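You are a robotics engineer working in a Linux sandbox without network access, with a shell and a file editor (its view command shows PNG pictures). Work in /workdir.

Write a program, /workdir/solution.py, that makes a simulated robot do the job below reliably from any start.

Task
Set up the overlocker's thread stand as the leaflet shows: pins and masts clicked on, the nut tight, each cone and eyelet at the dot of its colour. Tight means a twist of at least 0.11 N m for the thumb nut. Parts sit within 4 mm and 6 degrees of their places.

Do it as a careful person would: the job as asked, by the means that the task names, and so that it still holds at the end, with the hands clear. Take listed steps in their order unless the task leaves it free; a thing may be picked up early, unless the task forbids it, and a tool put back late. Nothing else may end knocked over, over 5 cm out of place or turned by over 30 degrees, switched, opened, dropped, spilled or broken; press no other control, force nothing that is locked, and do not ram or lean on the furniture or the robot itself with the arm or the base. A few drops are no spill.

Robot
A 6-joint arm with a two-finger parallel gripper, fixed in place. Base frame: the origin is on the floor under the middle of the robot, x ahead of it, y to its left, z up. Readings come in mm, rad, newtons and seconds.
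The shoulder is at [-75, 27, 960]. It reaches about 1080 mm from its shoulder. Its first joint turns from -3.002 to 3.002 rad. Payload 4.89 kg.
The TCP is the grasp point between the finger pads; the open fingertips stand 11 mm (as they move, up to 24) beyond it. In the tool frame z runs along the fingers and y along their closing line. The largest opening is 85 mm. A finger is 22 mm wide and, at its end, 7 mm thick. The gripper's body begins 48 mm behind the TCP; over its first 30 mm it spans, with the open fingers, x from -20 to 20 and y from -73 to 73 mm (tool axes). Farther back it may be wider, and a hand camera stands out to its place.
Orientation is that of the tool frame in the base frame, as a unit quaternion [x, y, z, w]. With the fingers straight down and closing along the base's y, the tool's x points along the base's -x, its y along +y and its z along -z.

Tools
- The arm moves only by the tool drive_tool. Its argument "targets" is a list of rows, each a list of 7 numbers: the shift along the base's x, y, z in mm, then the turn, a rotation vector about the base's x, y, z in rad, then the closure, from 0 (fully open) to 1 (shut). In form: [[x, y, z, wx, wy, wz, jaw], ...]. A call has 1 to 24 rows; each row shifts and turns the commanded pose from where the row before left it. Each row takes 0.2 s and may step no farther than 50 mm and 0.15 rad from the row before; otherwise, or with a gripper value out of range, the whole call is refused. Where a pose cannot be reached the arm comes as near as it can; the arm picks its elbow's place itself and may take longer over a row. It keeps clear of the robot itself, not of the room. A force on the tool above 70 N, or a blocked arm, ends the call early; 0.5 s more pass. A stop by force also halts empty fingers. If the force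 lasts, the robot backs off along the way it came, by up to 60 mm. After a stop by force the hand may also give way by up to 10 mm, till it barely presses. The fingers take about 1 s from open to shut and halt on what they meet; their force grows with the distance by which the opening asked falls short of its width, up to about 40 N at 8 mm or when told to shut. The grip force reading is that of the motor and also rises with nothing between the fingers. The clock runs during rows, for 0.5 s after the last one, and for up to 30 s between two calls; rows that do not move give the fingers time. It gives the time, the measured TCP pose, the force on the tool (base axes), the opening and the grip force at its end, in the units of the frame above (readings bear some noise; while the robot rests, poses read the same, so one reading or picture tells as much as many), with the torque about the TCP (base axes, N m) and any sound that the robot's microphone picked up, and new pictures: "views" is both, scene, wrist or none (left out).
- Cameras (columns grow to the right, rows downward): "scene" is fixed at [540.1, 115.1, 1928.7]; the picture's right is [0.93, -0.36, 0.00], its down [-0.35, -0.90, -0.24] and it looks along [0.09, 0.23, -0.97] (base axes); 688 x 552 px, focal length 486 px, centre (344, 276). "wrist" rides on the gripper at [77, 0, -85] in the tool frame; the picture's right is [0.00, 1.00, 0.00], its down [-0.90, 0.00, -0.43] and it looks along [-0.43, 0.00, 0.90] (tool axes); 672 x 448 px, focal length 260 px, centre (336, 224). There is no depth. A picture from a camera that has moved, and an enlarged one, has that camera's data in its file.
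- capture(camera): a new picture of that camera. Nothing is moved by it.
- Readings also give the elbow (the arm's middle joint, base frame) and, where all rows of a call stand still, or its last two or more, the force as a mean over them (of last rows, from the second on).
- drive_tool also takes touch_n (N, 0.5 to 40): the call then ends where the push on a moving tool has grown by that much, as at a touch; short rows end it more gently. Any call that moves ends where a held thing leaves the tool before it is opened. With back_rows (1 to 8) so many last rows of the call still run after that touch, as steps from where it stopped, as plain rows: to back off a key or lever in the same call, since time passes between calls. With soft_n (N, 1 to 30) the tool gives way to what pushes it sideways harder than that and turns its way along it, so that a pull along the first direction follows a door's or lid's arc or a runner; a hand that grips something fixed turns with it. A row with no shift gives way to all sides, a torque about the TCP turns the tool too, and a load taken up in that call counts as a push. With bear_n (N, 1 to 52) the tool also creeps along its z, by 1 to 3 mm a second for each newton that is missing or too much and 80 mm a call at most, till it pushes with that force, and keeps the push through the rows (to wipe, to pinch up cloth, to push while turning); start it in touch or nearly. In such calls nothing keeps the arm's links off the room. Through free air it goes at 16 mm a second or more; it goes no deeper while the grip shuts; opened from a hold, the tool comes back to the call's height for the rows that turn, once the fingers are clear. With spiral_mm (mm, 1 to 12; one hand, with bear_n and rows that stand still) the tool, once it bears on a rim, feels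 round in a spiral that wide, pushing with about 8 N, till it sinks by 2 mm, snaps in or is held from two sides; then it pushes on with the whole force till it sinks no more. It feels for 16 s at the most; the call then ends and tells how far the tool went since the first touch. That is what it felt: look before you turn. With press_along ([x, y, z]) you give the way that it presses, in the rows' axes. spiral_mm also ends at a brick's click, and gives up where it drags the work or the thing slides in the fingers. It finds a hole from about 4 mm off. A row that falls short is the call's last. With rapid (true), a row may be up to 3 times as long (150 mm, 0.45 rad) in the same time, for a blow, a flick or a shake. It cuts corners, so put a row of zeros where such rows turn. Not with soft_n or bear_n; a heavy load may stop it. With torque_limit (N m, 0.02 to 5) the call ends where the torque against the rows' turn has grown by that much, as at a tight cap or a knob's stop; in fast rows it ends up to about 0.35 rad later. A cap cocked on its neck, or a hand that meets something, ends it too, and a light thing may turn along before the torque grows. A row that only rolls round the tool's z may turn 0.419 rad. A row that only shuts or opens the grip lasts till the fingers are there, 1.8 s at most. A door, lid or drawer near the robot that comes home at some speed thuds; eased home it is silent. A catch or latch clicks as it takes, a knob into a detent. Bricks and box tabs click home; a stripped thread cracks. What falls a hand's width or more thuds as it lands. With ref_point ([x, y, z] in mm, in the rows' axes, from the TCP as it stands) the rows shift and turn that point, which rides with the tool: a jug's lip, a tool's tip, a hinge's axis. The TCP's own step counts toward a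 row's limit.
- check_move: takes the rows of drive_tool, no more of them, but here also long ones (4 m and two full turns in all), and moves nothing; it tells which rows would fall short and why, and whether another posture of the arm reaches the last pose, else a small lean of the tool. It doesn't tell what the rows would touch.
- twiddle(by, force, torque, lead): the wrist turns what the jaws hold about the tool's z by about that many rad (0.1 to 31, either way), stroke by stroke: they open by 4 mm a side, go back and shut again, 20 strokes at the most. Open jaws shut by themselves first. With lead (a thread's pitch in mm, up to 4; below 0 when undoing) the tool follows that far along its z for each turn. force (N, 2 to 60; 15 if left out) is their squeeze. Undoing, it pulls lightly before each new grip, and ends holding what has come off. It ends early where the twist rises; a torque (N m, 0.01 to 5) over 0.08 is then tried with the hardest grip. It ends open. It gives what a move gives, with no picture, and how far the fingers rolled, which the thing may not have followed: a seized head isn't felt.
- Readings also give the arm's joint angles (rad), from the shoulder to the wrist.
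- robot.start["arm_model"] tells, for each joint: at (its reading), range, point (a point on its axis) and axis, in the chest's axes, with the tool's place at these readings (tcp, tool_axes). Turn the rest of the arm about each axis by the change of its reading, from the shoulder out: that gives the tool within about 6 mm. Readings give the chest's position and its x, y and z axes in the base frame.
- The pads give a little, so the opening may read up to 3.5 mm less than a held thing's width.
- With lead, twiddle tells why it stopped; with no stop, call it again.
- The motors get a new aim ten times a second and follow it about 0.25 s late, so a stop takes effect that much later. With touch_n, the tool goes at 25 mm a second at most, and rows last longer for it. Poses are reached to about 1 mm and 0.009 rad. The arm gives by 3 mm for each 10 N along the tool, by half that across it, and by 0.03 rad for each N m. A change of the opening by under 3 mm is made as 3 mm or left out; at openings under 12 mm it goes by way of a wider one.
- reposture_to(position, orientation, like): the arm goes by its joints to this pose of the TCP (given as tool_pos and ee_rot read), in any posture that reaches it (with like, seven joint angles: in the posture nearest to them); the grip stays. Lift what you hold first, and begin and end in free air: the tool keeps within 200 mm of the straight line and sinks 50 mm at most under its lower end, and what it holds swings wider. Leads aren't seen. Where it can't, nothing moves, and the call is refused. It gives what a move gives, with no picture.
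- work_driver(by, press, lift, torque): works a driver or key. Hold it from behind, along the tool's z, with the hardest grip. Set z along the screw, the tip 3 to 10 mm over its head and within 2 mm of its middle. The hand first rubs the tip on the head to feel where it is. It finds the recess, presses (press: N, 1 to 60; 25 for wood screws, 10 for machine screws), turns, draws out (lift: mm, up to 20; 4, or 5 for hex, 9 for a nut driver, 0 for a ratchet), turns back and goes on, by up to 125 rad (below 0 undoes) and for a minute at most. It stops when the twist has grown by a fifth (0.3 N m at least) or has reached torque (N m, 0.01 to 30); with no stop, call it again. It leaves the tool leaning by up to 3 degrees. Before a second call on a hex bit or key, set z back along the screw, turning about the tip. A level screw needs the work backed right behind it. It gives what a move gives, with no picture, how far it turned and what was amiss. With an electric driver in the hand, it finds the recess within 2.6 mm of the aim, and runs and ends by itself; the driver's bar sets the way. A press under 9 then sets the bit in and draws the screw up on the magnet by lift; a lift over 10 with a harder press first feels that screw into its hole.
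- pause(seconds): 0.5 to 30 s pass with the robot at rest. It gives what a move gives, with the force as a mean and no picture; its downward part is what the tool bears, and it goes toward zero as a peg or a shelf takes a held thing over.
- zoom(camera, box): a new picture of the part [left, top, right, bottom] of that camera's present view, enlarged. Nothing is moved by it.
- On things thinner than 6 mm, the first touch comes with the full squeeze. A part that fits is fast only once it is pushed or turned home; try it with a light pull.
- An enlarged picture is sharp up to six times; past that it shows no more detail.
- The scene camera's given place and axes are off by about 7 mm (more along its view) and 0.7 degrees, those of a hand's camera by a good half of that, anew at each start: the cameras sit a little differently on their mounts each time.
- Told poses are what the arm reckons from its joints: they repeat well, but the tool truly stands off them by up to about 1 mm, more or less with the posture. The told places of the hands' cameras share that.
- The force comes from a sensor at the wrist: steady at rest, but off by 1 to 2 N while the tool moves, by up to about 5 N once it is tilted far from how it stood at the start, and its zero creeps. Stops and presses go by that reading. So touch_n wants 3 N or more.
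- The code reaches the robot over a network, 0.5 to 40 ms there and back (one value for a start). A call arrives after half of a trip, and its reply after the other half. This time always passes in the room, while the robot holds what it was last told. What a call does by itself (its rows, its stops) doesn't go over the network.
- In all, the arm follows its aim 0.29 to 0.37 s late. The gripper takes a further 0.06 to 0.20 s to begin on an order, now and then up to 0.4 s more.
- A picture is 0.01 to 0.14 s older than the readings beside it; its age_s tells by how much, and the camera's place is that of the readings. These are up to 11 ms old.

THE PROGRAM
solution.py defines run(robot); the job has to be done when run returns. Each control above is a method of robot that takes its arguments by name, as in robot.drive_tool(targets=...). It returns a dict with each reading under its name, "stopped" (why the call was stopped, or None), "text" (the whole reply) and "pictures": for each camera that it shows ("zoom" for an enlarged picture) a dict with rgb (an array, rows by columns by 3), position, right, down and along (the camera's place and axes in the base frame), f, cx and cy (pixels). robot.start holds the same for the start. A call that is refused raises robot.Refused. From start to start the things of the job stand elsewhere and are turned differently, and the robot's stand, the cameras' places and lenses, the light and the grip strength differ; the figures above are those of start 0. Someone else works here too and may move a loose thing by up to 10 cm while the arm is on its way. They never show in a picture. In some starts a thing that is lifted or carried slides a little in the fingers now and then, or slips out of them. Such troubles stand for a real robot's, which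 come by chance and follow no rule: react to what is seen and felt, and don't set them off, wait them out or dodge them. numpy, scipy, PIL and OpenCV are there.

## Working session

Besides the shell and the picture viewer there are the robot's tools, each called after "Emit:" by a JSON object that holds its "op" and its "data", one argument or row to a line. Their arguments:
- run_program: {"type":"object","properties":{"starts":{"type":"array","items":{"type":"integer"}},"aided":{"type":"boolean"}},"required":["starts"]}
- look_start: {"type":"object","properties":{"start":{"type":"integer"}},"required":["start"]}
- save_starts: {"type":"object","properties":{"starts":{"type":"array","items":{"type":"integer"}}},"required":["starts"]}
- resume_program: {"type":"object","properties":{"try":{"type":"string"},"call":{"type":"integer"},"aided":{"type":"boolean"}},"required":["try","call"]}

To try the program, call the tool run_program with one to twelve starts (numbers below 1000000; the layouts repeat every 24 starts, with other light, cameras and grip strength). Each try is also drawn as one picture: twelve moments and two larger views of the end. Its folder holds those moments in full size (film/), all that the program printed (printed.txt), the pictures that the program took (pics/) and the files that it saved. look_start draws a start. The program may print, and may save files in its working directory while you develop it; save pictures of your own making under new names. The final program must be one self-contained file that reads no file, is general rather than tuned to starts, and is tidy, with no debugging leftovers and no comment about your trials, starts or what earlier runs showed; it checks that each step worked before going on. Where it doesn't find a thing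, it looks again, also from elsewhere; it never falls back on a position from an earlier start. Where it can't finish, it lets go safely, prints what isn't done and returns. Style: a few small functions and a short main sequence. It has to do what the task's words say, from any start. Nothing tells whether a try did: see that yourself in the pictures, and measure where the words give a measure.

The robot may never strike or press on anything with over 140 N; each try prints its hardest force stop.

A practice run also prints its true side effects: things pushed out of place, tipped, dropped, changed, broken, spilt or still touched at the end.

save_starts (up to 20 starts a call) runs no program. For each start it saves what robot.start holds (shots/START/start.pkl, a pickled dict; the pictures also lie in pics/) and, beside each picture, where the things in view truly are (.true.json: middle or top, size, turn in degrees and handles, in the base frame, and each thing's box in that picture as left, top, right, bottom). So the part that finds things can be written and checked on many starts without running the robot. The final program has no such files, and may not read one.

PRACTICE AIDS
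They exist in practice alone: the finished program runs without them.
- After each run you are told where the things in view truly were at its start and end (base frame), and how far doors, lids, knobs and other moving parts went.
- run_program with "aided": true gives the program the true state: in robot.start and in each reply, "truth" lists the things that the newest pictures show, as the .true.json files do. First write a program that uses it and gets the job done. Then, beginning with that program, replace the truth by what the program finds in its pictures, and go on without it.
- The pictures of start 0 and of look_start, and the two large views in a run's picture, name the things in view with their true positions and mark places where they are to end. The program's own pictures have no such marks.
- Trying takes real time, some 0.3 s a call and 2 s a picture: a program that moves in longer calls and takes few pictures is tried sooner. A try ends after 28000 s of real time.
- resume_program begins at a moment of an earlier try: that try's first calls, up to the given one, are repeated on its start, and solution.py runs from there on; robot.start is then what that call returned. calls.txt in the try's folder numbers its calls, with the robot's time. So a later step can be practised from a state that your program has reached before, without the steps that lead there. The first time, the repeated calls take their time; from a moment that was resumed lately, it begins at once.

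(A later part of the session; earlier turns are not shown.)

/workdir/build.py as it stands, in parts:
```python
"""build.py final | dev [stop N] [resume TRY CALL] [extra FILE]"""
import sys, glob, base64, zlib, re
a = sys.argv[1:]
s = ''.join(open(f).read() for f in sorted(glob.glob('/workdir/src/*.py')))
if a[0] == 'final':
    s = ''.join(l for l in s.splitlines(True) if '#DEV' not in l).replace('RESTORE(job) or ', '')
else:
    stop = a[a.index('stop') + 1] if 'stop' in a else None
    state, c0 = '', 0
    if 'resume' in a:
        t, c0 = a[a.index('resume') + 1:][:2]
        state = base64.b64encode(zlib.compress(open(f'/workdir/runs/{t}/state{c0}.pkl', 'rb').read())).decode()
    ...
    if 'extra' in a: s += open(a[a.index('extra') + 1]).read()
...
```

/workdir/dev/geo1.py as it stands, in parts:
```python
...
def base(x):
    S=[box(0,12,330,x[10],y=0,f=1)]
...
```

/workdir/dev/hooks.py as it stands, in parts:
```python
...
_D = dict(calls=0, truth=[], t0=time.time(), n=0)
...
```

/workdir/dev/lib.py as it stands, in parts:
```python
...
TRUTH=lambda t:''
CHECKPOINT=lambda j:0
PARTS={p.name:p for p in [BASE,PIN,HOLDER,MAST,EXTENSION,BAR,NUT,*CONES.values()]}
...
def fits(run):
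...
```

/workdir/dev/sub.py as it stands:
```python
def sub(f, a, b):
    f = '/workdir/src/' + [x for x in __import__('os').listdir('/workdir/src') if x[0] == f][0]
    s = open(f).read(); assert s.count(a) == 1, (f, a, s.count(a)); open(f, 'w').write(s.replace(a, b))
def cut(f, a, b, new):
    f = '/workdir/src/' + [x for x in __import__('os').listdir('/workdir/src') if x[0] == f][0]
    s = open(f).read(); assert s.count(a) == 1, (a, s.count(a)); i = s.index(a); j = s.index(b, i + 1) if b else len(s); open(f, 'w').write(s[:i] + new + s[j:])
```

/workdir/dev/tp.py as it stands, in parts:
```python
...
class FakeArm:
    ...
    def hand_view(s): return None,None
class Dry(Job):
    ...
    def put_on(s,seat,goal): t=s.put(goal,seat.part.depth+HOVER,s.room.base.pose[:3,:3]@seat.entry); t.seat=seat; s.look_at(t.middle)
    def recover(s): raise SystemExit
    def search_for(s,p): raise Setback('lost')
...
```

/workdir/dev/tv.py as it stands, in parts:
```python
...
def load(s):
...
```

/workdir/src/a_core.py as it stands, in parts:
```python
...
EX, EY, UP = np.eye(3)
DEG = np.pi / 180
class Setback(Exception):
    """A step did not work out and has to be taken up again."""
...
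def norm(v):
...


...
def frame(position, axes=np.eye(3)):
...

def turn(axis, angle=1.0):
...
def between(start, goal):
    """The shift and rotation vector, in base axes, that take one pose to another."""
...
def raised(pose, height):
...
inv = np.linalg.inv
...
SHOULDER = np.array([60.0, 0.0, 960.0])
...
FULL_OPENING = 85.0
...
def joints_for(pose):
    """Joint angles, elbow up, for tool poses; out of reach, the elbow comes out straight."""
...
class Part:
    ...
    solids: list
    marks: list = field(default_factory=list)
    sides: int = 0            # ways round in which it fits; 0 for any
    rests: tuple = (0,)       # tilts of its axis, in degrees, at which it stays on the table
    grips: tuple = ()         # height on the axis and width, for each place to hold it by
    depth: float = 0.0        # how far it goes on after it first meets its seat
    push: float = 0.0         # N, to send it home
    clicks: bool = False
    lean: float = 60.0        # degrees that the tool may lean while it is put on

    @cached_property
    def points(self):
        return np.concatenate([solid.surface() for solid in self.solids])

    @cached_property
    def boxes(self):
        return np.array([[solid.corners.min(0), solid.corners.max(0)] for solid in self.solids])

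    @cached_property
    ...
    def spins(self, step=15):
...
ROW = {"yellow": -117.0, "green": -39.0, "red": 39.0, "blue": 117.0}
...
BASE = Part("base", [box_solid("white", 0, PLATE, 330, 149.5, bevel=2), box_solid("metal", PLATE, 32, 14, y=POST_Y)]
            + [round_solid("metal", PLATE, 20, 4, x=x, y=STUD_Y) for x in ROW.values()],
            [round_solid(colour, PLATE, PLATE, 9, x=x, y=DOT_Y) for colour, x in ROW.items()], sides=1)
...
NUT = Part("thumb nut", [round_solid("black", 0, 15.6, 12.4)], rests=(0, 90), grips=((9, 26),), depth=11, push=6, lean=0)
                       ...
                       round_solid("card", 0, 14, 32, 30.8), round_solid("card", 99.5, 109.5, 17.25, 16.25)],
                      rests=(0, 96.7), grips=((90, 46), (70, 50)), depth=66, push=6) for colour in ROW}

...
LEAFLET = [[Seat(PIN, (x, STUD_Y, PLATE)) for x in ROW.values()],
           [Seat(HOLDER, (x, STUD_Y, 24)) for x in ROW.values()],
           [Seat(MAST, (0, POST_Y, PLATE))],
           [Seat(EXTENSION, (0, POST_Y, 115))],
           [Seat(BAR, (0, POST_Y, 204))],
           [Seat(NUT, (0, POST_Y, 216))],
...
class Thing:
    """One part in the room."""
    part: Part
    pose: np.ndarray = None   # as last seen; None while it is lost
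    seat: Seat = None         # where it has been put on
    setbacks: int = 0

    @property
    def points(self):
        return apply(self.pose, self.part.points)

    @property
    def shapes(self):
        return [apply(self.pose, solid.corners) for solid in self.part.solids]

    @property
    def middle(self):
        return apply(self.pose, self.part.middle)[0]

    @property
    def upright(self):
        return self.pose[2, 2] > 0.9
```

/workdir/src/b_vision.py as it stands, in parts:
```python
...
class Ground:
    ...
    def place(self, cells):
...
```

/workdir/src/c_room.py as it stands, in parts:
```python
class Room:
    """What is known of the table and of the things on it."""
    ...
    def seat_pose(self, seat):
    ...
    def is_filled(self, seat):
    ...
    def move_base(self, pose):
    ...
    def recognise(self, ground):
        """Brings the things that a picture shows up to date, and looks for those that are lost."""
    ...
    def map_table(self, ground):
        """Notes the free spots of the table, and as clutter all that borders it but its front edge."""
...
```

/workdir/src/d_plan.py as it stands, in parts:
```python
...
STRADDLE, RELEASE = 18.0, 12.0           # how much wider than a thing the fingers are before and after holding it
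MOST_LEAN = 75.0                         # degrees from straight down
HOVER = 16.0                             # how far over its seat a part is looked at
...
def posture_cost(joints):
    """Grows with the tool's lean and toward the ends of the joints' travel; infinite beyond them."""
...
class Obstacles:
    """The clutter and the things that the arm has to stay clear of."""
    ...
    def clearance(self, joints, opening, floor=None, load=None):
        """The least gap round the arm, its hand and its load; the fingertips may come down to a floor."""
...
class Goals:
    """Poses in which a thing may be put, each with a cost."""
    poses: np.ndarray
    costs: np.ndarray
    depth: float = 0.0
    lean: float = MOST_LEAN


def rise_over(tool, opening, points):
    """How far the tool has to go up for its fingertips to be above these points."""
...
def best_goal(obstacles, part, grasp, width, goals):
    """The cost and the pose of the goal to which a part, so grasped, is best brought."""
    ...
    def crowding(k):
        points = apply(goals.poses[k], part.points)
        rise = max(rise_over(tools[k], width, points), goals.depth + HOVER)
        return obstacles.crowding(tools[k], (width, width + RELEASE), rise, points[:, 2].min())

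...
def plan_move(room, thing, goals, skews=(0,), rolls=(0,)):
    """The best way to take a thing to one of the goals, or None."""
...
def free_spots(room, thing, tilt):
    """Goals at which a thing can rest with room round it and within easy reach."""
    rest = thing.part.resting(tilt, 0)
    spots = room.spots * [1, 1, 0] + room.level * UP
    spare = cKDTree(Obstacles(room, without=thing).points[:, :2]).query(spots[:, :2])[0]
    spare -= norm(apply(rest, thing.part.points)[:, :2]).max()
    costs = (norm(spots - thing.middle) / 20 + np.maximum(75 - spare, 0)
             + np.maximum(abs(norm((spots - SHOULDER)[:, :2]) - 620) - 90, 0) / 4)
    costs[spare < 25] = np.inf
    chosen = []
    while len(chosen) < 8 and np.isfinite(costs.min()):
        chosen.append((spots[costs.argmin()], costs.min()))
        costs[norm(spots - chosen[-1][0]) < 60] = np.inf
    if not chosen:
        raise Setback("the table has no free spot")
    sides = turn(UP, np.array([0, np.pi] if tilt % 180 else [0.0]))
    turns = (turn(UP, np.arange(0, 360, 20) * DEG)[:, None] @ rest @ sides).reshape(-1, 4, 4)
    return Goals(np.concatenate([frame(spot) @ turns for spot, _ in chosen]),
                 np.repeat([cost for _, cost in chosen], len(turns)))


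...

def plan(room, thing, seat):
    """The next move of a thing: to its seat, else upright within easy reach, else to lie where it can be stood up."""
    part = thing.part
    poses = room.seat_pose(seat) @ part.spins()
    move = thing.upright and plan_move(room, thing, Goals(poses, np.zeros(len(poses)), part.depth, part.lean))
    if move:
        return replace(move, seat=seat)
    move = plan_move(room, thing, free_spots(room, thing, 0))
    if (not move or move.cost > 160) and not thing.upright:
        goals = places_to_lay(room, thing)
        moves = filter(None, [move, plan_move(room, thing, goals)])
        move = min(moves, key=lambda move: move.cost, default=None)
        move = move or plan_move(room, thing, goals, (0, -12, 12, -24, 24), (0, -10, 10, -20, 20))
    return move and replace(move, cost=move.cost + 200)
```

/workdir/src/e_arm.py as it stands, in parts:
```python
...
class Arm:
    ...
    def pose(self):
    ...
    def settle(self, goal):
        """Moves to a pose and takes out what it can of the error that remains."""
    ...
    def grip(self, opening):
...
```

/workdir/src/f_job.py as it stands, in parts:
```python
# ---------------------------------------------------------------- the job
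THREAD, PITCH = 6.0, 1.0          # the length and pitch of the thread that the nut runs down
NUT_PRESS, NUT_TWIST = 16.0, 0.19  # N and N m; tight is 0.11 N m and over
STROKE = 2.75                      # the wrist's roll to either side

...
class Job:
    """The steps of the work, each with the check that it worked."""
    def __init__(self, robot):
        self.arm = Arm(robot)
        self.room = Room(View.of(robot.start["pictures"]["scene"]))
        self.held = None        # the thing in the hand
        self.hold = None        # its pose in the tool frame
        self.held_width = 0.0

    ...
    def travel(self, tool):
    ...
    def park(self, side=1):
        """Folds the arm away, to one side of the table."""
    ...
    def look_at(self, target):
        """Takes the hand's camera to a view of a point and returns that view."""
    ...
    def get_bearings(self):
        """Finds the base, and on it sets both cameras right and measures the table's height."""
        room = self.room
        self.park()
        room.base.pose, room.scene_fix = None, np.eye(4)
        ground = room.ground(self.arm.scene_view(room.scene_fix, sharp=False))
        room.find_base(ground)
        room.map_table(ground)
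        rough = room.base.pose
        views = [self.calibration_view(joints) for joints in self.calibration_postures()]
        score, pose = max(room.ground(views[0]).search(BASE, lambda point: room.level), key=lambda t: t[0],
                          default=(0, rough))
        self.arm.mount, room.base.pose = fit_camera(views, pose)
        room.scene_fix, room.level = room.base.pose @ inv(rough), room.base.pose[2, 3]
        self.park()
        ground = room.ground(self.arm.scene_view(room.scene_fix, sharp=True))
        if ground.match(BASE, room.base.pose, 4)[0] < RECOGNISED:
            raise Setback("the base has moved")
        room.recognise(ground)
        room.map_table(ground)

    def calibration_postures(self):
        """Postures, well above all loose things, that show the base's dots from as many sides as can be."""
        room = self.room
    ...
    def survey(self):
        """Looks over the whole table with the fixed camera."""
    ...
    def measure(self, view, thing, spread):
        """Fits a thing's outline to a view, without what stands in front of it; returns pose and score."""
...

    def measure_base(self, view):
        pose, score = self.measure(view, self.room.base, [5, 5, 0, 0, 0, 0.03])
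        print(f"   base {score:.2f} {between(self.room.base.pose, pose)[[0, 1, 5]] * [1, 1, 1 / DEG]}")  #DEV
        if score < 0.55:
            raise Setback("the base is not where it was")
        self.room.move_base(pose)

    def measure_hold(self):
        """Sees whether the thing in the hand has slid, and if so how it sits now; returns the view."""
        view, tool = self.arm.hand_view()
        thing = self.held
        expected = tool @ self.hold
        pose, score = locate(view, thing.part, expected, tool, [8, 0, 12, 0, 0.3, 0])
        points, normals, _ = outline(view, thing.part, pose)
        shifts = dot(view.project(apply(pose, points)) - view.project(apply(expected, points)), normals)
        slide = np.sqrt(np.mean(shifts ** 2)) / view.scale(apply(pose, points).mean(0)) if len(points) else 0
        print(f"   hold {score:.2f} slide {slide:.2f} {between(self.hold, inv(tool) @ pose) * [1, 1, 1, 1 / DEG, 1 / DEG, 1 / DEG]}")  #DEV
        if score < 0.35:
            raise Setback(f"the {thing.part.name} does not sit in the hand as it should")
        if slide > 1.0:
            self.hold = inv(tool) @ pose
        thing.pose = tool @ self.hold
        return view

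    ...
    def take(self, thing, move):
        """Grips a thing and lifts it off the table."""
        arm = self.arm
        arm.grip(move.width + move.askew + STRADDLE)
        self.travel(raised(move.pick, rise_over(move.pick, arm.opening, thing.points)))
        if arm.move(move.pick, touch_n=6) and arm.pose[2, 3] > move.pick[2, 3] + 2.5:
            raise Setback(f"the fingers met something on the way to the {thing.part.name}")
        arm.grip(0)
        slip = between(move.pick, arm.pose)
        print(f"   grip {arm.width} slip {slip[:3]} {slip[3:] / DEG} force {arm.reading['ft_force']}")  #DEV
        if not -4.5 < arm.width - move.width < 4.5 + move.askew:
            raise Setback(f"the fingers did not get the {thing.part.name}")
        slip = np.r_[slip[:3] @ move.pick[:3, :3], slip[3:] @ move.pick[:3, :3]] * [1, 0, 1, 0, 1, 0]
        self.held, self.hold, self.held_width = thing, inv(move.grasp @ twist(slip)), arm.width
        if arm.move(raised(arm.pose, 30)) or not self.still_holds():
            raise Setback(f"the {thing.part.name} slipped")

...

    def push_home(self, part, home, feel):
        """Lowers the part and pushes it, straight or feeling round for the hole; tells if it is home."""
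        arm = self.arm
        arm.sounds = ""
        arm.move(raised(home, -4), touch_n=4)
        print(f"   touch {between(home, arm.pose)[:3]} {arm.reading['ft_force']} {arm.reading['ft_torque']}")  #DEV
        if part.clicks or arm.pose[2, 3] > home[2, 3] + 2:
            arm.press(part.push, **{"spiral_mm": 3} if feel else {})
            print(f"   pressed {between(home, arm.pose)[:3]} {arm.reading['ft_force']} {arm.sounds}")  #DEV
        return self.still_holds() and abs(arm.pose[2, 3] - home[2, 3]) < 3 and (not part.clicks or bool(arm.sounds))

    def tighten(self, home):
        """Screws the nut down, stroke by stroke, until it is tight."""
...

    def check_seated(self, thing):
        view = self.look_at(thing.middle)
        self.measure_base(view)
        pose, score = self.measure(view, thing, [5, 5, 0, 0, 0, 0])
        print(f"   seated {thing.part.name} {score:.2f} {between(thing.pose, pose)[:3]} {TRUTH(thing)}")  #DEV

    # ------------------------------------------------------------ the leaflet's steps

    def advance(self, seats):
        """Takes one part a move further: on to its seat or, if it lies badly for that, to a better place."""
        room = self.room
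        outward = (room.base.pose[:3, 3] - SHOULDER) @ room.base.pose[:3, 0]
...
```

```bash
cd /workdir && sed -i 's/grips=((90, 46), (70, 50))/grips=((90, 48), (70, 53))/' src/a_core.py && python3 - <<'E'
import json,glob,numpy as np
for s in range(12):
    f=glob.glob(f'shots/{s}/pics/*scene.true.json')[0]; T=json.load(open(f)); T=T if isinstance(T,list) else T['things']
    if s==0: print(T[0], [t['name'] for t in T])
    b=[t for t in T if 'base' in t['name']][0]; c=np.array(b['centre']); d=c[:2]-[60,0]
    D=[np.hypot(t['centre'][0]-60,t['centre'][1]) for t in T if any(k in t['name'] for k in ('pin','holder','mast','bar','nut','cone'))]
    print(s,c,'D',round(np.hypot(*d)),'az',round(np.degrees(np.arctan2(d[1],d[0]))),'yaw',b['yaw'],'parts D',round(min(D)),round(max(D)))
E
(time python3 dev/tp.py 1 2 2>&1 | cut -c1-110 | grep -v "^Trying" | tail -80) 2>&1
```

```text
{'name': 'thread stand base', 'centre': [568.0, 531.0, 756.0], 'size': [330.0, 150.0, 33.0], 'yaw': -134.0, 'tilt': 0, 'foot_top_z': [740.0, 773.0], 'box': [234, 173, 339, 306]} ['thread stand base', 'cone holder', 'thread cone', 'cone holder', 'thread cone', 'cone holder', 'thread cone', 'cone holder', 'thread cone', 'thread guide bar', 'long mast', 'mast extension', 'spool pin', 'spool pin', 'spool pin', 'spool pin']
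0 [568. 531. 756.] D 735 az 46 yaw -134.0 parts D 536 1010
1 [729. 507. 756.] D 839 az 37 yaw 116.0 parts D 590 1064
2 [592. 577. 756.] D 785 az 47 yaw -133.0 parts D 561 997
3 [677. 588. 756.] D 852 az 44 yaw 47.0 parts D 544 1026
4 [659. 526. 756.] D 797 az 41 yaw -59.0 parts D 563 968
5 [608. 559. 756.] D 783 az 46 yaw -46.0 parts D 618 983
6 [714. 451. 756.] D 794 az 35 yaw 122.0 parts D 547 995
7 [ 575. -398.  756.] D 651 az -38 yaw -132.0 parts D 441 891
8 [ 558. -409.  756.] D 644 az -39 yaw -137.0 parts D 446 904
9 [681. 585. 756.] D 853 az 43 yaw -131.0 parts D 557 967
10 [492. 541. 756.] D 692 az 51 yaw 34.0 parts D 501 908
11 [659. 328. 756.] D 683 az 29 yaw -42.0 parts D 502 997
== start 1 2292 1084
   plan spool pin cost 264 w 8 askew 0.0 up 1 lean 49->50 q [ 1.37  0.94  1.59  2.89  2.36 -2.06] -> [1.12 0.8
   plan spool pin cost 0 w 8 askew 0.0 up 1 lean 0->0 q [1.1  0.74 1.51 2.25 1.57 0.05] -> [ 0.62  1.16  0.63 
   plan spool pin cost 276 w 8 askew 0.0 up 1 lean 39->60 q [1.09 0.79 1.51 1.86 2.1  2.32] -> [0.72 0.87 1.44
   plan spool pin cost 0 w 8 askew 0.0 up 1 lean 0->0 q [1.04 0.67 1.63 2.3  1.57 0.08] -> [0.53 1.09 0.78 1.8
   plan spool pin cost 299 w 8 askew 0.0 up 1 lean 29->70 q [0.88 0.82 1.4  1.94 1.98 2.2 ] -> [0.57 1.29 0.59
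   plan spool pin cost 0 w 8 askew 0.0 up 1 lean 0->0 q [0.66 0.56 1.85 2.4  1.57 0.05] -> [ 0.44  1.04  0.88 
   plan spool pin cost 344 w 8 askew 0.0 up -0 lean 2->2 q [0.84 0.7  1.66 2.36 1.6  1.37] -> [ 0.86  0.64  1.
   plan spool pin cost 264 w 8 askew 0.0 up 1 lean 44->55 q [ 0.9   1.04  0.95  1.24  1.67 -0.11] -> [0.94 0.8
   plan spool pin cost 0 w 8 askew 0.0 up 1 lean 0->0 q [ 0.86  0.6   1.77  2.37  1.57 -0.1 ] -> [ 0.35  1.02 
   plan cone holder cost 0 w 50 askew 0.0 up 1 lean 0->0 q [-0.04  0.98  1.11  2.09  1.57 -0.04] -> [ 0.62  1.
   plan cone holder cost 1 w 50 askew 0.0 up 1 lean 0->0 q [ 0.19  1.18  0.69  1.87  1.57 -0.07] -> [ 0.53  1.
   plan cone holder cost 1 w 50 askew 0.0 up 1 lean 0->0 q [0.38 0.58 1.9  2.48 1.57 0.12] -> [0.44 1.05 0.89 
   plan cone holder cost 9 w 50 askew 0.0 up 1 lean 15->15 q [ 0.12  1.35  0.42  2.04  1.53 -0.13] -> [ 0.29  
   plan long mast cost 531 w 32 askew 17.0 up -0 lean 40->39 q [0.19 1.54 0.22 2.43 1.81 0.57] -> [0.22 0.84 1
   plan long mast cost 261 w 12 askew 0.0 up 1 lean 46->50 q [-0.13  1.28  0.5   1.07  1.18  0.42] -> [0.04 0.
   plan long mast cost 6 w 12 askew 0.0 up 1 lean 0->0 q [0.03 0.7  1.45 2.15 1.57 0.03] -> [0.49 0.85 1.13 1.
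   plan mast extension cost 94 w 12 askew 0.0 up 1 lean 50->50 q [-0.14  1.23  0.93  2.81  0.95 -0.65] -> [0.5
   plan guide bar cost 35 w 22 askew 0.0 up 1 lean 0->0 q [0.35 0.71 1.64 2.35 1.57 1.16] -> [0.49 0.75 0.97 1
   plan thumb nut cost 7 w 26 askew 0.0 up 1 lean 0->0 q [-0.14  1.1   0.84  1.95  1.57  0.12] -> [0.49 0.75 0
   plan blue cone cost 206 w 48 askew 0.0 up 1 lean 0->0 q [ 1.    0.89  1.07  1.96  1.57 -0.05] -> [ 1.01  0.
   plan blue cone cost 203 w 48 askew 0.0 up 1 lean 0->0 q [ 1.01  0.67  1.48  2.15  1.57 -0.04] -> [ 1.01  0.
   plan blue cone cost 203 w 48 askew 0.0 up 1 lean 0->0 q [ 1.01  0.67  1.48  2.15  1.57 -0.04] -> [ 1.01  0.
   plan blue cone cost 203 w 48 askew 0.0 up 1 lean 0->0 q [ 1.01  0.67  1.48  2.15  1.57 -0.04] -> [ 1.01  0.
   plan blue cone cost 203 w 48 askew 0.0 up 1 lean 0->0 q [ 1.01  0.67  1.48  2.15  1.57 -0.04] -> [ 1.01  0.
   plan blue cone cost 203 w 48 askew 0.0 up 1 lean 0->0 q [ 1.01  0.67  1.48  2.15  1.57 -0.04] -> [ 1.01  0.
   plan blue cone cost 203 w 48 askew 0.0 up 1 lean 0->0 q [ 1.01  0.67  1.48  2.15  1.57 -0.04] -> [ 1.01  0.
   plan blue cone cost 203 w 48 askew 0.0 up 1 lean 0->0 q [ 1.01  0.67  1.48  2.15  1.57 -0.04] -> [ 1.01  0.
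   plan blue cone cost 203 w 48 askew 0.0 up 1 lean 0->0 q [ 1.01  0.67  1.48  2.15  1.57 -0.04] -> [ 1.01  0.
   plan blue cone cost 203 w 48 askew 0.0 up 1 lean 0->0 q [ 1.01  0.67  1.48  2.15  1.57 -0.04] -> [ 1.01  0.
   plan blue cone cost 203 w 48 askew 0.0 up 1 lean 0->0 q [ 1.01  0.67  1.48  2.15  1.57 -0.04] -> [ 1.01  0.
   plan blue cone cost 203 w 48 askew 0.0 up 1 lean 0->0 q [ 1.01  0.67  1.48  2.15  1.57 -0.04] -> [ 1.01  0.
   plan blue cone cost 203 w 48 askew 0.0 up 1 lean 0->0 q [ 1.01  0.67  1.48  2.15  1.57 -0.04] -> [ 1.01  0.
   plan blue cone cost 203 w 48 askew 0.0 up 1 lean 0->0 q [ 1.01  0.67  1.48  2.15  1.57 -0.04] -> [ 1.01  0.
   plan blue cone cost 203 w 48 askew 0.0 up 1 lean 0->0 q [ 1.01  0.67  1.48  2.15  1.57 -0.04] -> [ 1.01  0.
   plan blue cone cost 203 w 48 askew 0.0 up 1 lean 0->0 q [ 1.01  0.67  1.48  2.15  1.57 -0.04] -> [ 1.01  0.
   plan blue cone cost 203 w 48 askew 0.0 up 1 lean 0->0 q [ 1.01  0.67  1.48  2.15  1.57 -0.04] -> [ 1.01  0.
   plan blue cone cost 203 w 48 askew 0.0 up 1 lean 0->0 q [ 1.01  0.67  1.48  2.15  1.57 -0.04] -> [ 1.01  0.
time 342.61628341674805
== start 2 2460 966
   plan spool pin cost 263 w 8 askew 0.0 up 1 lean 44->55 q [0.92 0.77 2.28 3.81 1.65 0.08] -> [ 1.12  1.02  1
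   plan spool pin cost 1 w 8 askew 0.0 up 1 lean 5->5 q [ 0.9   0.53  1.93  2.55  1.57 -0.06] -> [ 0.69  1.17 
   plan spool pin cost 265 w 8 askew 0.0 up 1 lean 49->50 q [0.66 0.95 1.18 1.28 1.54 0.02] -> [0.9  0.79 2.36
   plan spool pin cost 0 w 8 askew 0.0 up 1 lean 0->0 q [0.82 0.5  1.95 2.45 1.57 0.13] -> [0.68 0.99 0.99 1.9
   plan spool pin cost 267 w 8 askew 0.0 up 1 lean 49->50 q [0.92 0.92 1.59 2.75 0.75 1.9 ] -> [1.21 0.85 2.01
   plan spool pin cost 0 w 8 askew 0.0 up 1 lean 0->0 q [1.16 0.73 1.51 2.25 1.57 0.11] -> [0.67 0.81 1.34 2.1
   plan spool pin cost 303 w 8 askew 0.0 up 1 lean 24->75 q [ 1.02  1.28  0.44  1.31  1.47 -2.91] -> [0.74 0.9
   plan spool pin cost 0 w 8 askew 0.0 up 1 lean 0->0 q [ 1.12  0.62  1.72  2.35  1.57 -0.1 ] -> [0.65 0.65 1.
   plan cone holder cost 1 w 50 askew 0.0 up 1 lean 5->5 q [ 0.25  1.04  1.    2.13  1.57 -0.01] -> [ 0.69  1.
   plan cone holder cost 0 w 50 askew 0.0 up 1 lean 0->0 q [ 0.22  0.81  1.44  2.25  1.57 -0.04] -> [0.68 1.  
   plan cone holder cost 0 w 50 askew 0.0 up 1 lean 0->0 q [0.36 1.04 0.97 2.02 1.57 0.1 ] -> [0.67 0.82 1.34 
   plan cone holder cost 0 w 50 askew 0.0 up 1 lean 0->0 q [0.12 0.96 1.15 2.11 1.57 0.12] -> [0.65 0.68 1.63 
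   plan long mast cost 419 w 12 askew 6.0 up -0 lean 26->26 q [0.18 1.36 0.48 2.26 1.74 0.35] -> [0.34 0.86 1.
   plan long mast cost 267 w 12 askew 0.0 up 1 lean 46->50 q [0.38 0.95 1.67 3.38 1.84 0.27] -> [ 0.5   1.21  
   route spare=-1 least 22 ends=[17.5  15.71]
   route spare=-1 least 22 ends=[15.69 17.5 ]
   plan long mast cost 7 w 12 askew 0.0 up 1 lean 0->0 q [0.28 0.74 1.37 2.11 1.57 0.46] -> [ 0.59  0.85  1.14
   plan mast extension cost 94 w 12 askew 0.0 up 1 lean 50->50 q [-0.02  1.03  1.4   3.17  1.05 -0.51] -> [ 0.
   plan guide bar cost 34 w 22 askew 0.0 up 1 lean 0->0 q [ 0.1   0.66  1.74  2.4   1.57 -2.01] -> [ 0.59  0.7
   plan thumb nut cost 220 w 26 askew 0.0 up 1 lean 20->20 q [0.12 1.13 0.86 2.13 1.89 1.14] -> [-0.02  0.73  
   plan thumb nut cost 7 w 26 askew 0.0 up 1 lean 0->0 q [-0.02  0.78  1.5   2.28  1.57 -0.02] -> [ 0.59  0.74
   plan yellow cone cost 17 w 48 askew 0.0 up 1 lean 25->25 q [ 0.98  1.29  0.45  2.18  1.54 -0.06] -> [0.8  1
   plan green cone cost 16 w 48 askew 0.0 up 1 lean 20->20 q [0.92 0.69 1.61 2.64 1.62 0.13] -> [0.77 0.88 1.1
   plan red cone cost 16 w 48 askew 0.0 up 1 lean 20->20 q [0.88 1.08 0.84 2.26 1.6  0.09] -> [0.76 0.72 1.46 
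   plan blue cone cost 16 w 48 askew 0.0 up 1 lean 20->20 q [1.19 1.   1.   2.34 1.62 0.13] -> [0.75 0.57 1.73
time 31.890015363693237

real	6m15.151s
user	6m14.213s
sys	0m0.201s
```

```bash
cd /workdir && ls runs/023_start0 runs/023_start0/film | head -60; ls pics | head -50
```

```text
runs/023_start0:
calls.txt
film
film.png
fits.pkl
pics
printed.txt
solution.py
state1000.pkl
state1038.pkl
state1076.pkl
state1117.pkl
state340.pkl
state440.pkl
state480.pkl
state518.pkl
state562.pkl
state602.pkl
state640.pkl
state680.pkl
state720.pkl
state752.pkl
state792.pkl
state831.pkl
state875.pkl
state917.pkl
state957.pkl

runs/023_start0/film:
00_715s.png
01_838s.png
02_982s.png
03_1035s.png
04_1139s.png
05_1280s.png
06_1365s.png
07_1521s.png
08_1735s.png
09_1890s.png
10_2118s.png
11_2275s.png
a.png
b.png
leaf.png
sc0.png
sc1.png
t1.png
t11.png
t2.png
t3.png
t8.png
t9.png
```

View /workdir/runs/023_start0/film.png

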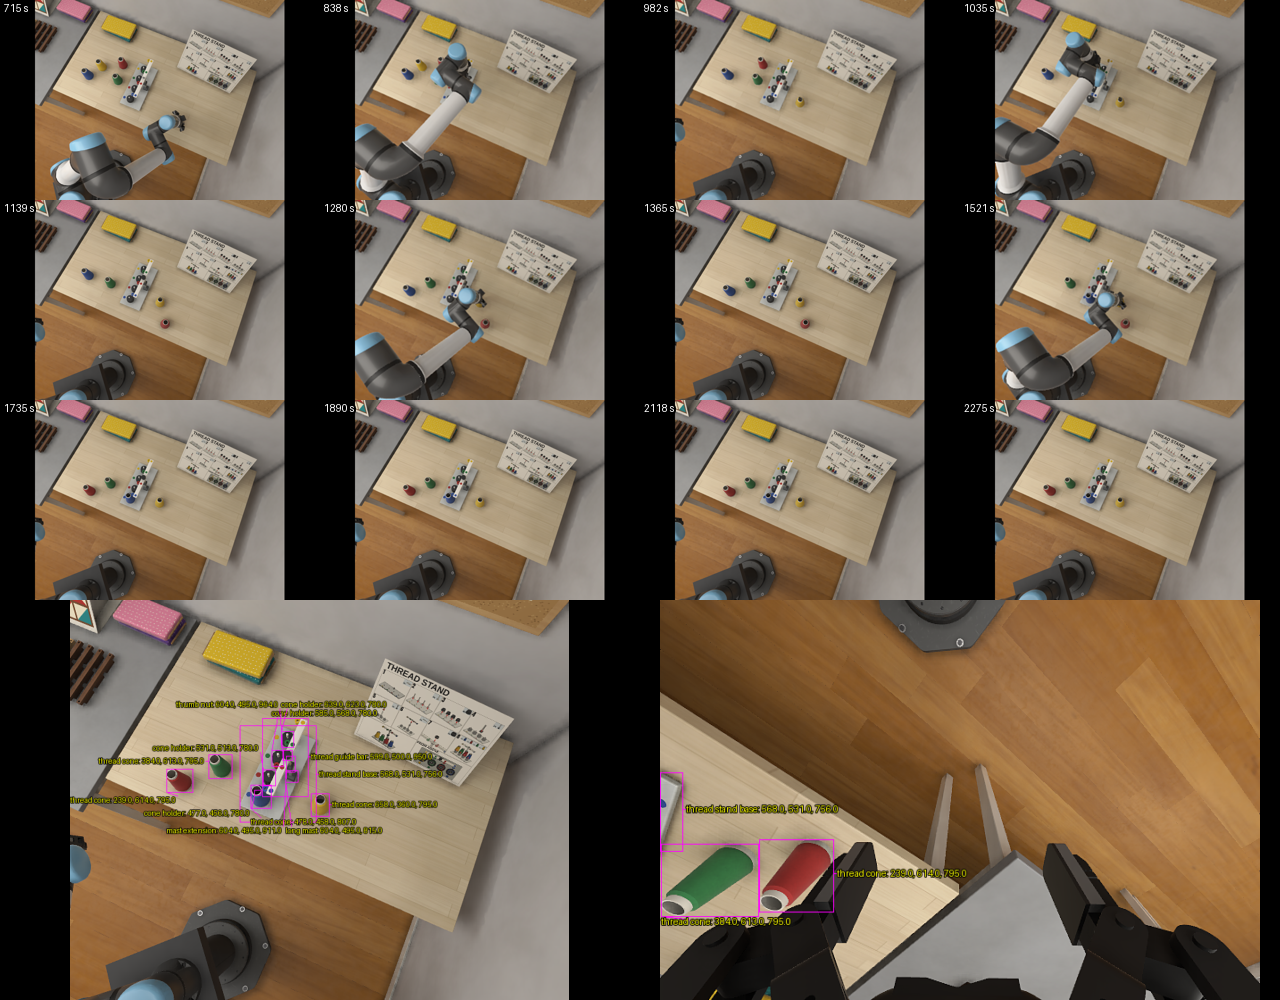

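```bash
cd /workdir && python3 - <<'E'
import sys; sys.path.insert(0,'dev')
from sub import *
sub('a','grips=((90, 48), (70, 53)), depth=66, push=6) for colour in ROW}','''grips=((90, 48), (70, 53), (104, 45)), depth=66, push=6,
                      slides=(0, 12, 24)) for colour in ROW}''')
sub('a','''    lean: float = 60.0        # degrees that the tool may lean while it is put on
''','''    lean: float = 60.0        # degrees that the tool may lean while it is put on
    slides: tuple = (0,)      # how far over its seat it may be let go, where the hand has no room lower down
''')
sub('d','''    depth: float = 0.0
    lean: float = MOST_LEAN
''','''    ceiling: float = 0.0  # the height from which the thing has to come straight down
    lean: float = MOST_LEAN
''')
sub('d','goals.depth + HOVER)','goals.ceiling - goals.poses[k, 2, 3], HOVER)')
cut('d','def plan(room','    if move:','''def seat_goals(room, seat):
    """Goals for a part on its seat, each way round that it fits."""
    part, home = seat.part, room.seat_pose(seat)
    poses = np.concatenate([raised(home, slide) @ part.spins() for slide in part.slides])
    return Goals(poses, 4 * (poses[:, 2, 3] - home[2, 3]), home[2, 3] + part.depth + HOVER, part.lean)


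def plan(room, thing, seat):
    """The next move of a thing: to its seat, else upright within easy reach, else to lie where it can be stood up."""
    move = thing.upright and plan_move(room, thing, seat_goals(room, seat))
''')
sub('d','''    costs[spare < 25] = np.inf
''','''    costs[spare < 25] = np.inf
    if thing.upright and not tilt:
        costs[norm(spots + thing.part.middle - thing.middle) < 40] = np.inf
''')
E
sed -n '/^def plan(/,$p' src/d_plan.py; cat > dev/ts.py <<'E'
# seat feasibility for synthetic base poses
exec(open('/workdir/dev/lib.py').read())
def room_at(D,az,yaw):
    r=Room.__new__(Room); r.level=740.; r.clutter=np.zeros((0,3)); r.base=Thing(BASE,frame([60+D*np.cos(az*DEG),D*np.sin(az*DEG),740])@turn(UP,yaw*DEG)); r.things=[]
    return r
for D,az,yaw in [(839,37,116),(852,44,47),(853,43,-131),(794,35,122),(870,40,130),(870,40,100),(870,40,160),(870,40,40),(870,40,10),(870,40,70),(870,40,-50),(870,40,-140),(640,-39,51),(640,-39,-129)]:
    r=room_at(D,az,yaw); out=[]; t0=time.time()
    outward=(r.base.pose[:3,3]-SHOULDER)@r.base.pose[:3,0]
    for step in LEAFLET:
        for seat in sorted(step,key=lambda s:-s.place[0]*outward):
            th=Thing(seat.part,frame([60+620*np.cos((az-40)*DEG),620*np.sin((az-40)*DEG),740])); r.things.append(th)
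            m=plan_move(r,th,seat_goals(r,seat))
            out.append('--' if not m else f"{m.cost:.0f}/{np.degrees(np.arccos(min(1,-m.pick[2,2]))):.0f}"+(f"+{m.goal[2,3]-r.seat_pose(seat)[2,3]:.0f}g{m.width}" if 'cone' in seat.part.name[-4:] else ''))
            th.pose,th.seat=r.seat_pose(seat),seat
    print(D,az,yaw,' '.join(out),f'{time.time()-t0:.0f}s',flush=True)
E
python3 dev/ts.py
```

```text
def plan(room, thing, seat):
    """The next move of a thing: to its seat, else upright within easy reach, else to lie where it can be stood up."""
    move = thing.upright and plan_move(room, thing, seat_goals(room, seat))
    if move:
        return replace(move, seat=seat)
    move = plan_move(room, thing, free_spots(room, thing, 0))
    if (not move or move.cost > 160) and not thing.upright:
        goals = places_to_lay(room, thing)
        moves = filter(None, [move, plan_move(room, thing, goals)])
        move = min(moves, key=lambda move: move.cost, default=None)
        move = move or plan_move(room, thing, goals, (0, -12, 12, -24, 24), (0, -10, 10, -20, 20))
    return move and replace(move, cost=move.cost + 200)


839 37 116 0/0 0/0 0/0 0/0 0/0 1/0 1/0 1/0 6/0 94/50 34/0 7/0 118/0+24g45 109/5+24g45 88/10+12g45 32/20+0g53 26s
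852 44 47 9/15 0/0 0/0 0/0 10/20 0/0 0/0 0/0 6/0 94/50 32/0 7/0 39/30+0g48 16/20+0g48 16/20+0g48 16/20+0g48 12s
853 43 -131 8/15 0/0 0/0 0/0 9/15 0/0 0/0 0/0 6/0 94/50 38/0 7/0 30/30+0g48 16/20+0g48 16/20+0g48 16/20+0g48 12s
794 35 122 0/0 0/0 0/0 0/0 1/0 1/0 1/0 1/0 6/0 94/50 34/0 7/0 18/20+0g48 20/20+0g48 21/20+0g48 25/20+0g48 15s
870 40 130 0/0 0/0 0/0 0/0 1/0 1/0 1/0 1/0 6/0 94/50 34/0 7/0 120/0+24g45 118/0+24g45 118/0+24g45 120/0+24g45 28s
870 40 100 3/10 0/0 0/0 0/0 3/10 0/0 1/0 1/0 7/0 94/50 33/0 7/0 -- 151/5+24g45 50/20+0g48 17/20+0g48 21s
870 40 160 3/10 0/0 0/0 0/0 3/10 0/0 0/0 0/0 7/0 94/50 35/0 7/0 -- 149/5+24g45 46/25+0g53 17/20+0g48 23s
870 40 40 13/20 1/5 0/0 0/0 14/20 1/5 0/0 0/0 6/0 94/50 33/5 -- 43/35+0g48 16/20+0g48 16/20+0g48 16/20+0g48 13s
870 40 10 7/15 0/0 0/0 0/0 8/15 0/0 0/0 0/0 7/0 94/50 35/10 -- 16/20+0g48 16/20+0g48 15/20+0g48 15/20+0g48 11s
870 40 70 11/20 1/5 0/0 0/0 10/20 1/5 0/0 0/0 7/0 94/50 33/0 7/0 -- 49/35+0g48 17/20+0g48 17/20+0g48 16s
870 40 -50 0/0 0/0 0/0 0/0 1/0 1/0 1/0 1/0 8/5 94/50 -- -- 10/20+0g48 15/20+0g48 16/20+0g48 16/20+0g48 11s
870 40 -140 13/20 1/5 0/0 0/0 14/20 1/5 0/0 0/0 6/0 94/50 41/5 -- 53/35+0g45 16/20+0g48 16/20+0g48 16/20+0g48 14s
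640 -39 51 0/0 0/0 0/0 0/0 1/0 1/0 1/0 0/0 6/0 94/50 35/0 7/0 18/20+0g48 21/20+0g48 23/20+0g48 22/25+0g48 16s
640 -39 -129 0/0 0/0 0/0 0/0 0/0 1/0 1/0 1/0 6/0 94/50 35/0 7/0 10/20+0g48 15/20+0g48 15/20+0g48 15/20+0g48 11s
```

```bash
cd /workdir && python3 - <<'E'
import sys; sys.path.insert(0,'dev')
from sub import *
sub('f','''- the job
THREAD''','''- the job

THREAD''')
sub('f','''        self.travel(raised(move.pick, rise_over(move.pick, arm.opening, thing.points)))
        if arm.move''','''        self.travel(raised(move.pick, rise_over(move.pick, arm.opening, thing.points)))
        self.confirm(thing, arm.hand_view()[0], 0.3)
        if arm.move''')
cut('f','    def measure_base','    def measure_hold','''    def confirm(self, thing, view, least):
        """Makes sure, by a view, that a thing is where it is thought to be."""
        pose, score = self.measure(view, thing, [6, 6, 0, 0, 0, 0])
        print(f"   confirm {thing.part.name} {score:.2f} {between(thing.pose, pose)[:2]} {TRUTH(thing)}")  #DEV
        if score < least or norm(between(thing.pose, pose)) > 4:
            raise Setback(f"the {thing.part.name} is not where it should be")

    def measure_base(self, view):
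        pose, score = self.measure(view, self.room.base, [5, 5, 0, 0, 0, 0.03])
        print(f"   base {score:.2f} {between(self.room.base.pose, pose)[[0, 1, 5]] * [1, 1, 1 / DEG]}")  #DEV
        if score < 0.55:
            raise Setback("the base is not where it was")
        self.room.move_base(pose)

''')
sub('f','''        view, tool = self.arm.hand_view()
        thing = self.held
''','''        self.check_hold()
        view, tool = self.arm.hand_view()
        thing = self.held
''')
cut('f','        if arm.move(raised(arm.pose, 30))','    def push_home','''        if arm.move(raised(arm.pose, 30)):
            raise Setback(f"the {thing.part.name} did not come off the table")
        self.check_hold()

    def still_holds(self):
        return self.held is not None and self.arm.width > self.held_width - 4

    def check_hold(self):
        if not self.still_holds():
            raise Setback(f"the {self.held.part.name} slipped out of the fingers")

    def let_go(self):
        """Opens the fingers and lifts them clear of the thing."""
        arm, thing = self.arm, self.held
        thing.pose, self.held = arm.pose @ self.hold, None
        arm.grip(arm.width + RELEASE)
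        arm.move(raised(arm.pose, rise_over(arm.pose, arm.opening, thing.points)), touch_n=8)
        if Obstacles(self.room).clearance(arm.joints, FULL_OPENING) > 8:
            arm.grip(FULL_OPENING)

    def set_down(self, goal):
        """Puts the thing in the hand on the table."""
        arm, thing = self.arm, self.held
        self.travel(raised(goal, 25) @ inv(self.hold))
        self.measure_hold()
        tool = goal @ inv(self.hold)
        arm.move(raised(tool, 15))
        if not arm.move(raised(tool, -15), touch_n=3):
            raise Setback(f"the {thing.part.name} did not come down on the table")
        print(f"   down {between(tool, arm.pose)[:3]}")  #DEV
        self.check_hold()
        self.let_go()
        thing.pose = frame((thing.pose - goal)[:3, 3] * [1, 1, 0]) @ goal

    def put_on(self, seat, goal):
        """Brings the part in the hand home on its seat."""
        arm, room, thing, part = self.arm, self.room, self.held, seat.part
        offset = inv(room.seat_pose(seat)) @ goal
        drop = part.depth - offset[2, 3]
        hover = raised(goal, drop + HOVER) @ inv(self.hold)
        self.travel(frame(room.base.pose[:3, :3] @ seat.entry) @ hover)
        arm.move(hover)
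        for attempt in range(3):
            self.measure_base(self.measure_hold())
            home = room.seat_pose(seat) @ offset @ inv(self.hold)
            if np.isinf(posture_cost(joints_for(home))):
                break
            arm.move(raised(home, drop + HOVER))
            arm.settle(raised(home, drop + 4))
            if offset[2, 3] > 1:
                home = raised(home, OVERRUN)
            if self.push_home(part, raised(home, THREAD * (part is NUT)), feel=attempt > 0):
                thing.fast = part is not NUT or self.tighten(home)
                self.let_go()
                thing.seat, thing.pose = seat, room.seat_pose(seat)
                return self.check_seated(thing)
            self.check_hold()
            arm.move(raised(home, drop + HOVER))
        raise Setback(f"the {part.name} did not go home")

''')
sub('f','arm.move(raised(home, -4), touch_n=4)','arm.move(raised(home, -OVERRUN), touch_n=4)')
sub('f','''        return self.still_holds() and abs(arm.pose[2, 3] - home[2, 3]) < 3 and (not part.clicks or bool(arm.sounds))
''','''        return self.still_holds() and ("snap" in arm.sounds if part.clicks else arm.pose[2, 3] < home[2, 3] + 4)
''')
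sub('f','''STROKE = 2.75 ''','''OVERRUN = 4.0                      # how far past its seat a part is sent, so as to feel it
STROKE = 2.75 ''')
cut('f','    def check_seated','    # ---','''    def check_seated(self, thing):
        """Sees that a part has stayed on its seat; if not, it counts as lost."""
        view = self.look_at(thing.middle)
        self.measure_base(view)
        try:
            self.confirm(thing, view, 0.5)
        except Setback:
            thing.seat = thing.pose = None
            raise

''')
cut('f','    def recover',None,'''    def put_aside(self):
        """Sets the thing in the hand down on a free spot, in any way that it will rest."""
        arm, room, thing = self.arm, self.room, self.held
        arm.move(raised(arm.pose, 40), touch_n=10)
        thing.pose = arm.pose @ self.hold
        for tilt in thing.part.rests:
            goal = best_goal(Obstacles(room, thing), thing.part, inv(self.hold), arm.width, free_spots(room, thing, tilt))[1]
            if goal is not None:
                return self.set_down(goal)
        raise Setback(f"there is no place for the {thing.part.name}")

    def free_hand(self):
        """Gets the hand empty and up from the table."""
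        arm = self.arm
        if self.still_holds():
            with suppress(Setback):
                return self.put_aside()
        if self.still_holds():
            arm.move(raised(arm.pose, self.room.level + 15 - arm.pose[2, 3]), touch_n=3)
            self.let_go()
        elif self.held:
            self.held.pose, self.held = None, None
        arm.grip(max(arm.width + RELEASE, arm.opening))
        arm.move(raised(arm.pose, 60), touch_n=10)

    def persist(self, action, is_done, tries):
        """Repeats an action until its aim is reached, starting afresh after each setback; tells if it was."""
        upset = False
        for _ in range(tries):
            if is_done():
                break
            try:
                if upset:
                    self.free_hand()
                    if self.has_bearings:
                        self.survey()
                upset = False
                CHECKPOINT(self)  #DEV
                action()
            except (Setback, self.arm.robot.Refused) as setback:
                print(f"Setback: {setback}.")
                SETBACK(self)  #DEV
                upset = True
        return is_done()

    def open_seats(self, step):
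        return [seat for seat in step if not self.room.is_filled(seat)]

    def complete(self, step):
        return self.persist(lambda: self.advance(self.open_seats(step)), lambda: not self.open_seats(step), 4 * len(step) + 8)

    def withdraw(self):
        """Takes the arm, with its hand empty, away from the stand."""
        for _ in range(3):
            with suppress(Setback, self.arm.robot.Refused):
                if self.held:
                    self.free_hand()
                return self.park()
            self.arm.move(raised(self.arm.pose, 60), touch_n=10)

    def report(self):
        undone = [f"{seat.part.name} not on" for step in LEAFLET for seat in self.open_seats(step)]
        undone += [f"{thing.part.name} not tight" for thing in self.room.things if thing.seat and not thing.fast]
        print(f"Not done: {', '.join(undone)}." if undone else "The thread stand is set up.")


def run(robot):
    job = Job(robot)
    if RESTORE(job) or job.persist(job.get_bearings, lambda: job.has_bearings, 4):
        for step in LEAFLET:
            if not job.complete(step):
                break
    job.withdraw()
    job.report()
''')
sub('f','''        self.held = None        # the thing in the hand
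''','''        self.has_bearings = False
        self.held = None        # the thing in the hand
''')
sub('f','''        room.recognise(ground)
        room.map_table(ground)

    def calibration_postures''','''        room.recognise(ground)
        room.map_table(ground)
        self.has_bearings = True

    def calibration_postures''')
sub('a','''    setbacks: int = 0
''','''    fast: bool = True         # false for a nut that would not come tight
    setbacks: int = 0
''')
E
cat >> dev/hooks.py <<'E'
def SETBACK(job):
    _D['s'] = _D.get('s', 0) + 1
    print('   last:', str(_D.get('last'))[:300].replace('\n', ' | '))
    if _D['s'] > MAX_SETBACKS: raise SystemExit
_restore2 = RESTORE
def RESTORE(job):
    ok = _restore2(job); job.has_bearings = ok
    return ok
E
sed -i 's|s += f.\\nSTOP_AFTER = {stop}|s += f"\\nMAX_SETBACKS = {a[a.index(chr(115)+chr(98)) + 1] if chr(115)+chr(98) in a else 3}"\n    &|' build.py && sed -i 's/^CHECKPOINT=lambda j:0/CHECKPOINT=SETBACK=lambda j:0/' dev/lib.py dev/tp.py && cat build.py | sed -n 8,16p && python3 build.py dev resume 023_start0 440 stop 5 sb 1
```

```text
    stop = a[a.index('stop') + 1] if 'stop' in a else None
    state, c0 = '', 0
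    if 'resume' in a:
        t, c0 = a[a.index('resume') + 1:][:2]
        state = base64.b64encode(zlib.compress(open(f'/workdir/runs/{t}/state{c0}.pkl', 'rb').read())).decode()
    s += f"\nMAX_SETBACKS = {a[a.index(chr(115)+chr(98)) + 1] if chr(115)+chr(98) in a else 3}"
    s += f'\nSTOP_AFTER = {stop}\nCALL0 = {c0}\nSTATE = "{state}"\n' + open('/workdir/dev/hooks.py').read()
    if 'extra' in a: s += open(a[a.index('extra') + 1]).read()
open('/workdir/solution.py', 'w').write(s)
1587 lines
```

```bash
cd /workdir && python3 build.py dev stop 45 sb 2
```

```text
1587 lines
```

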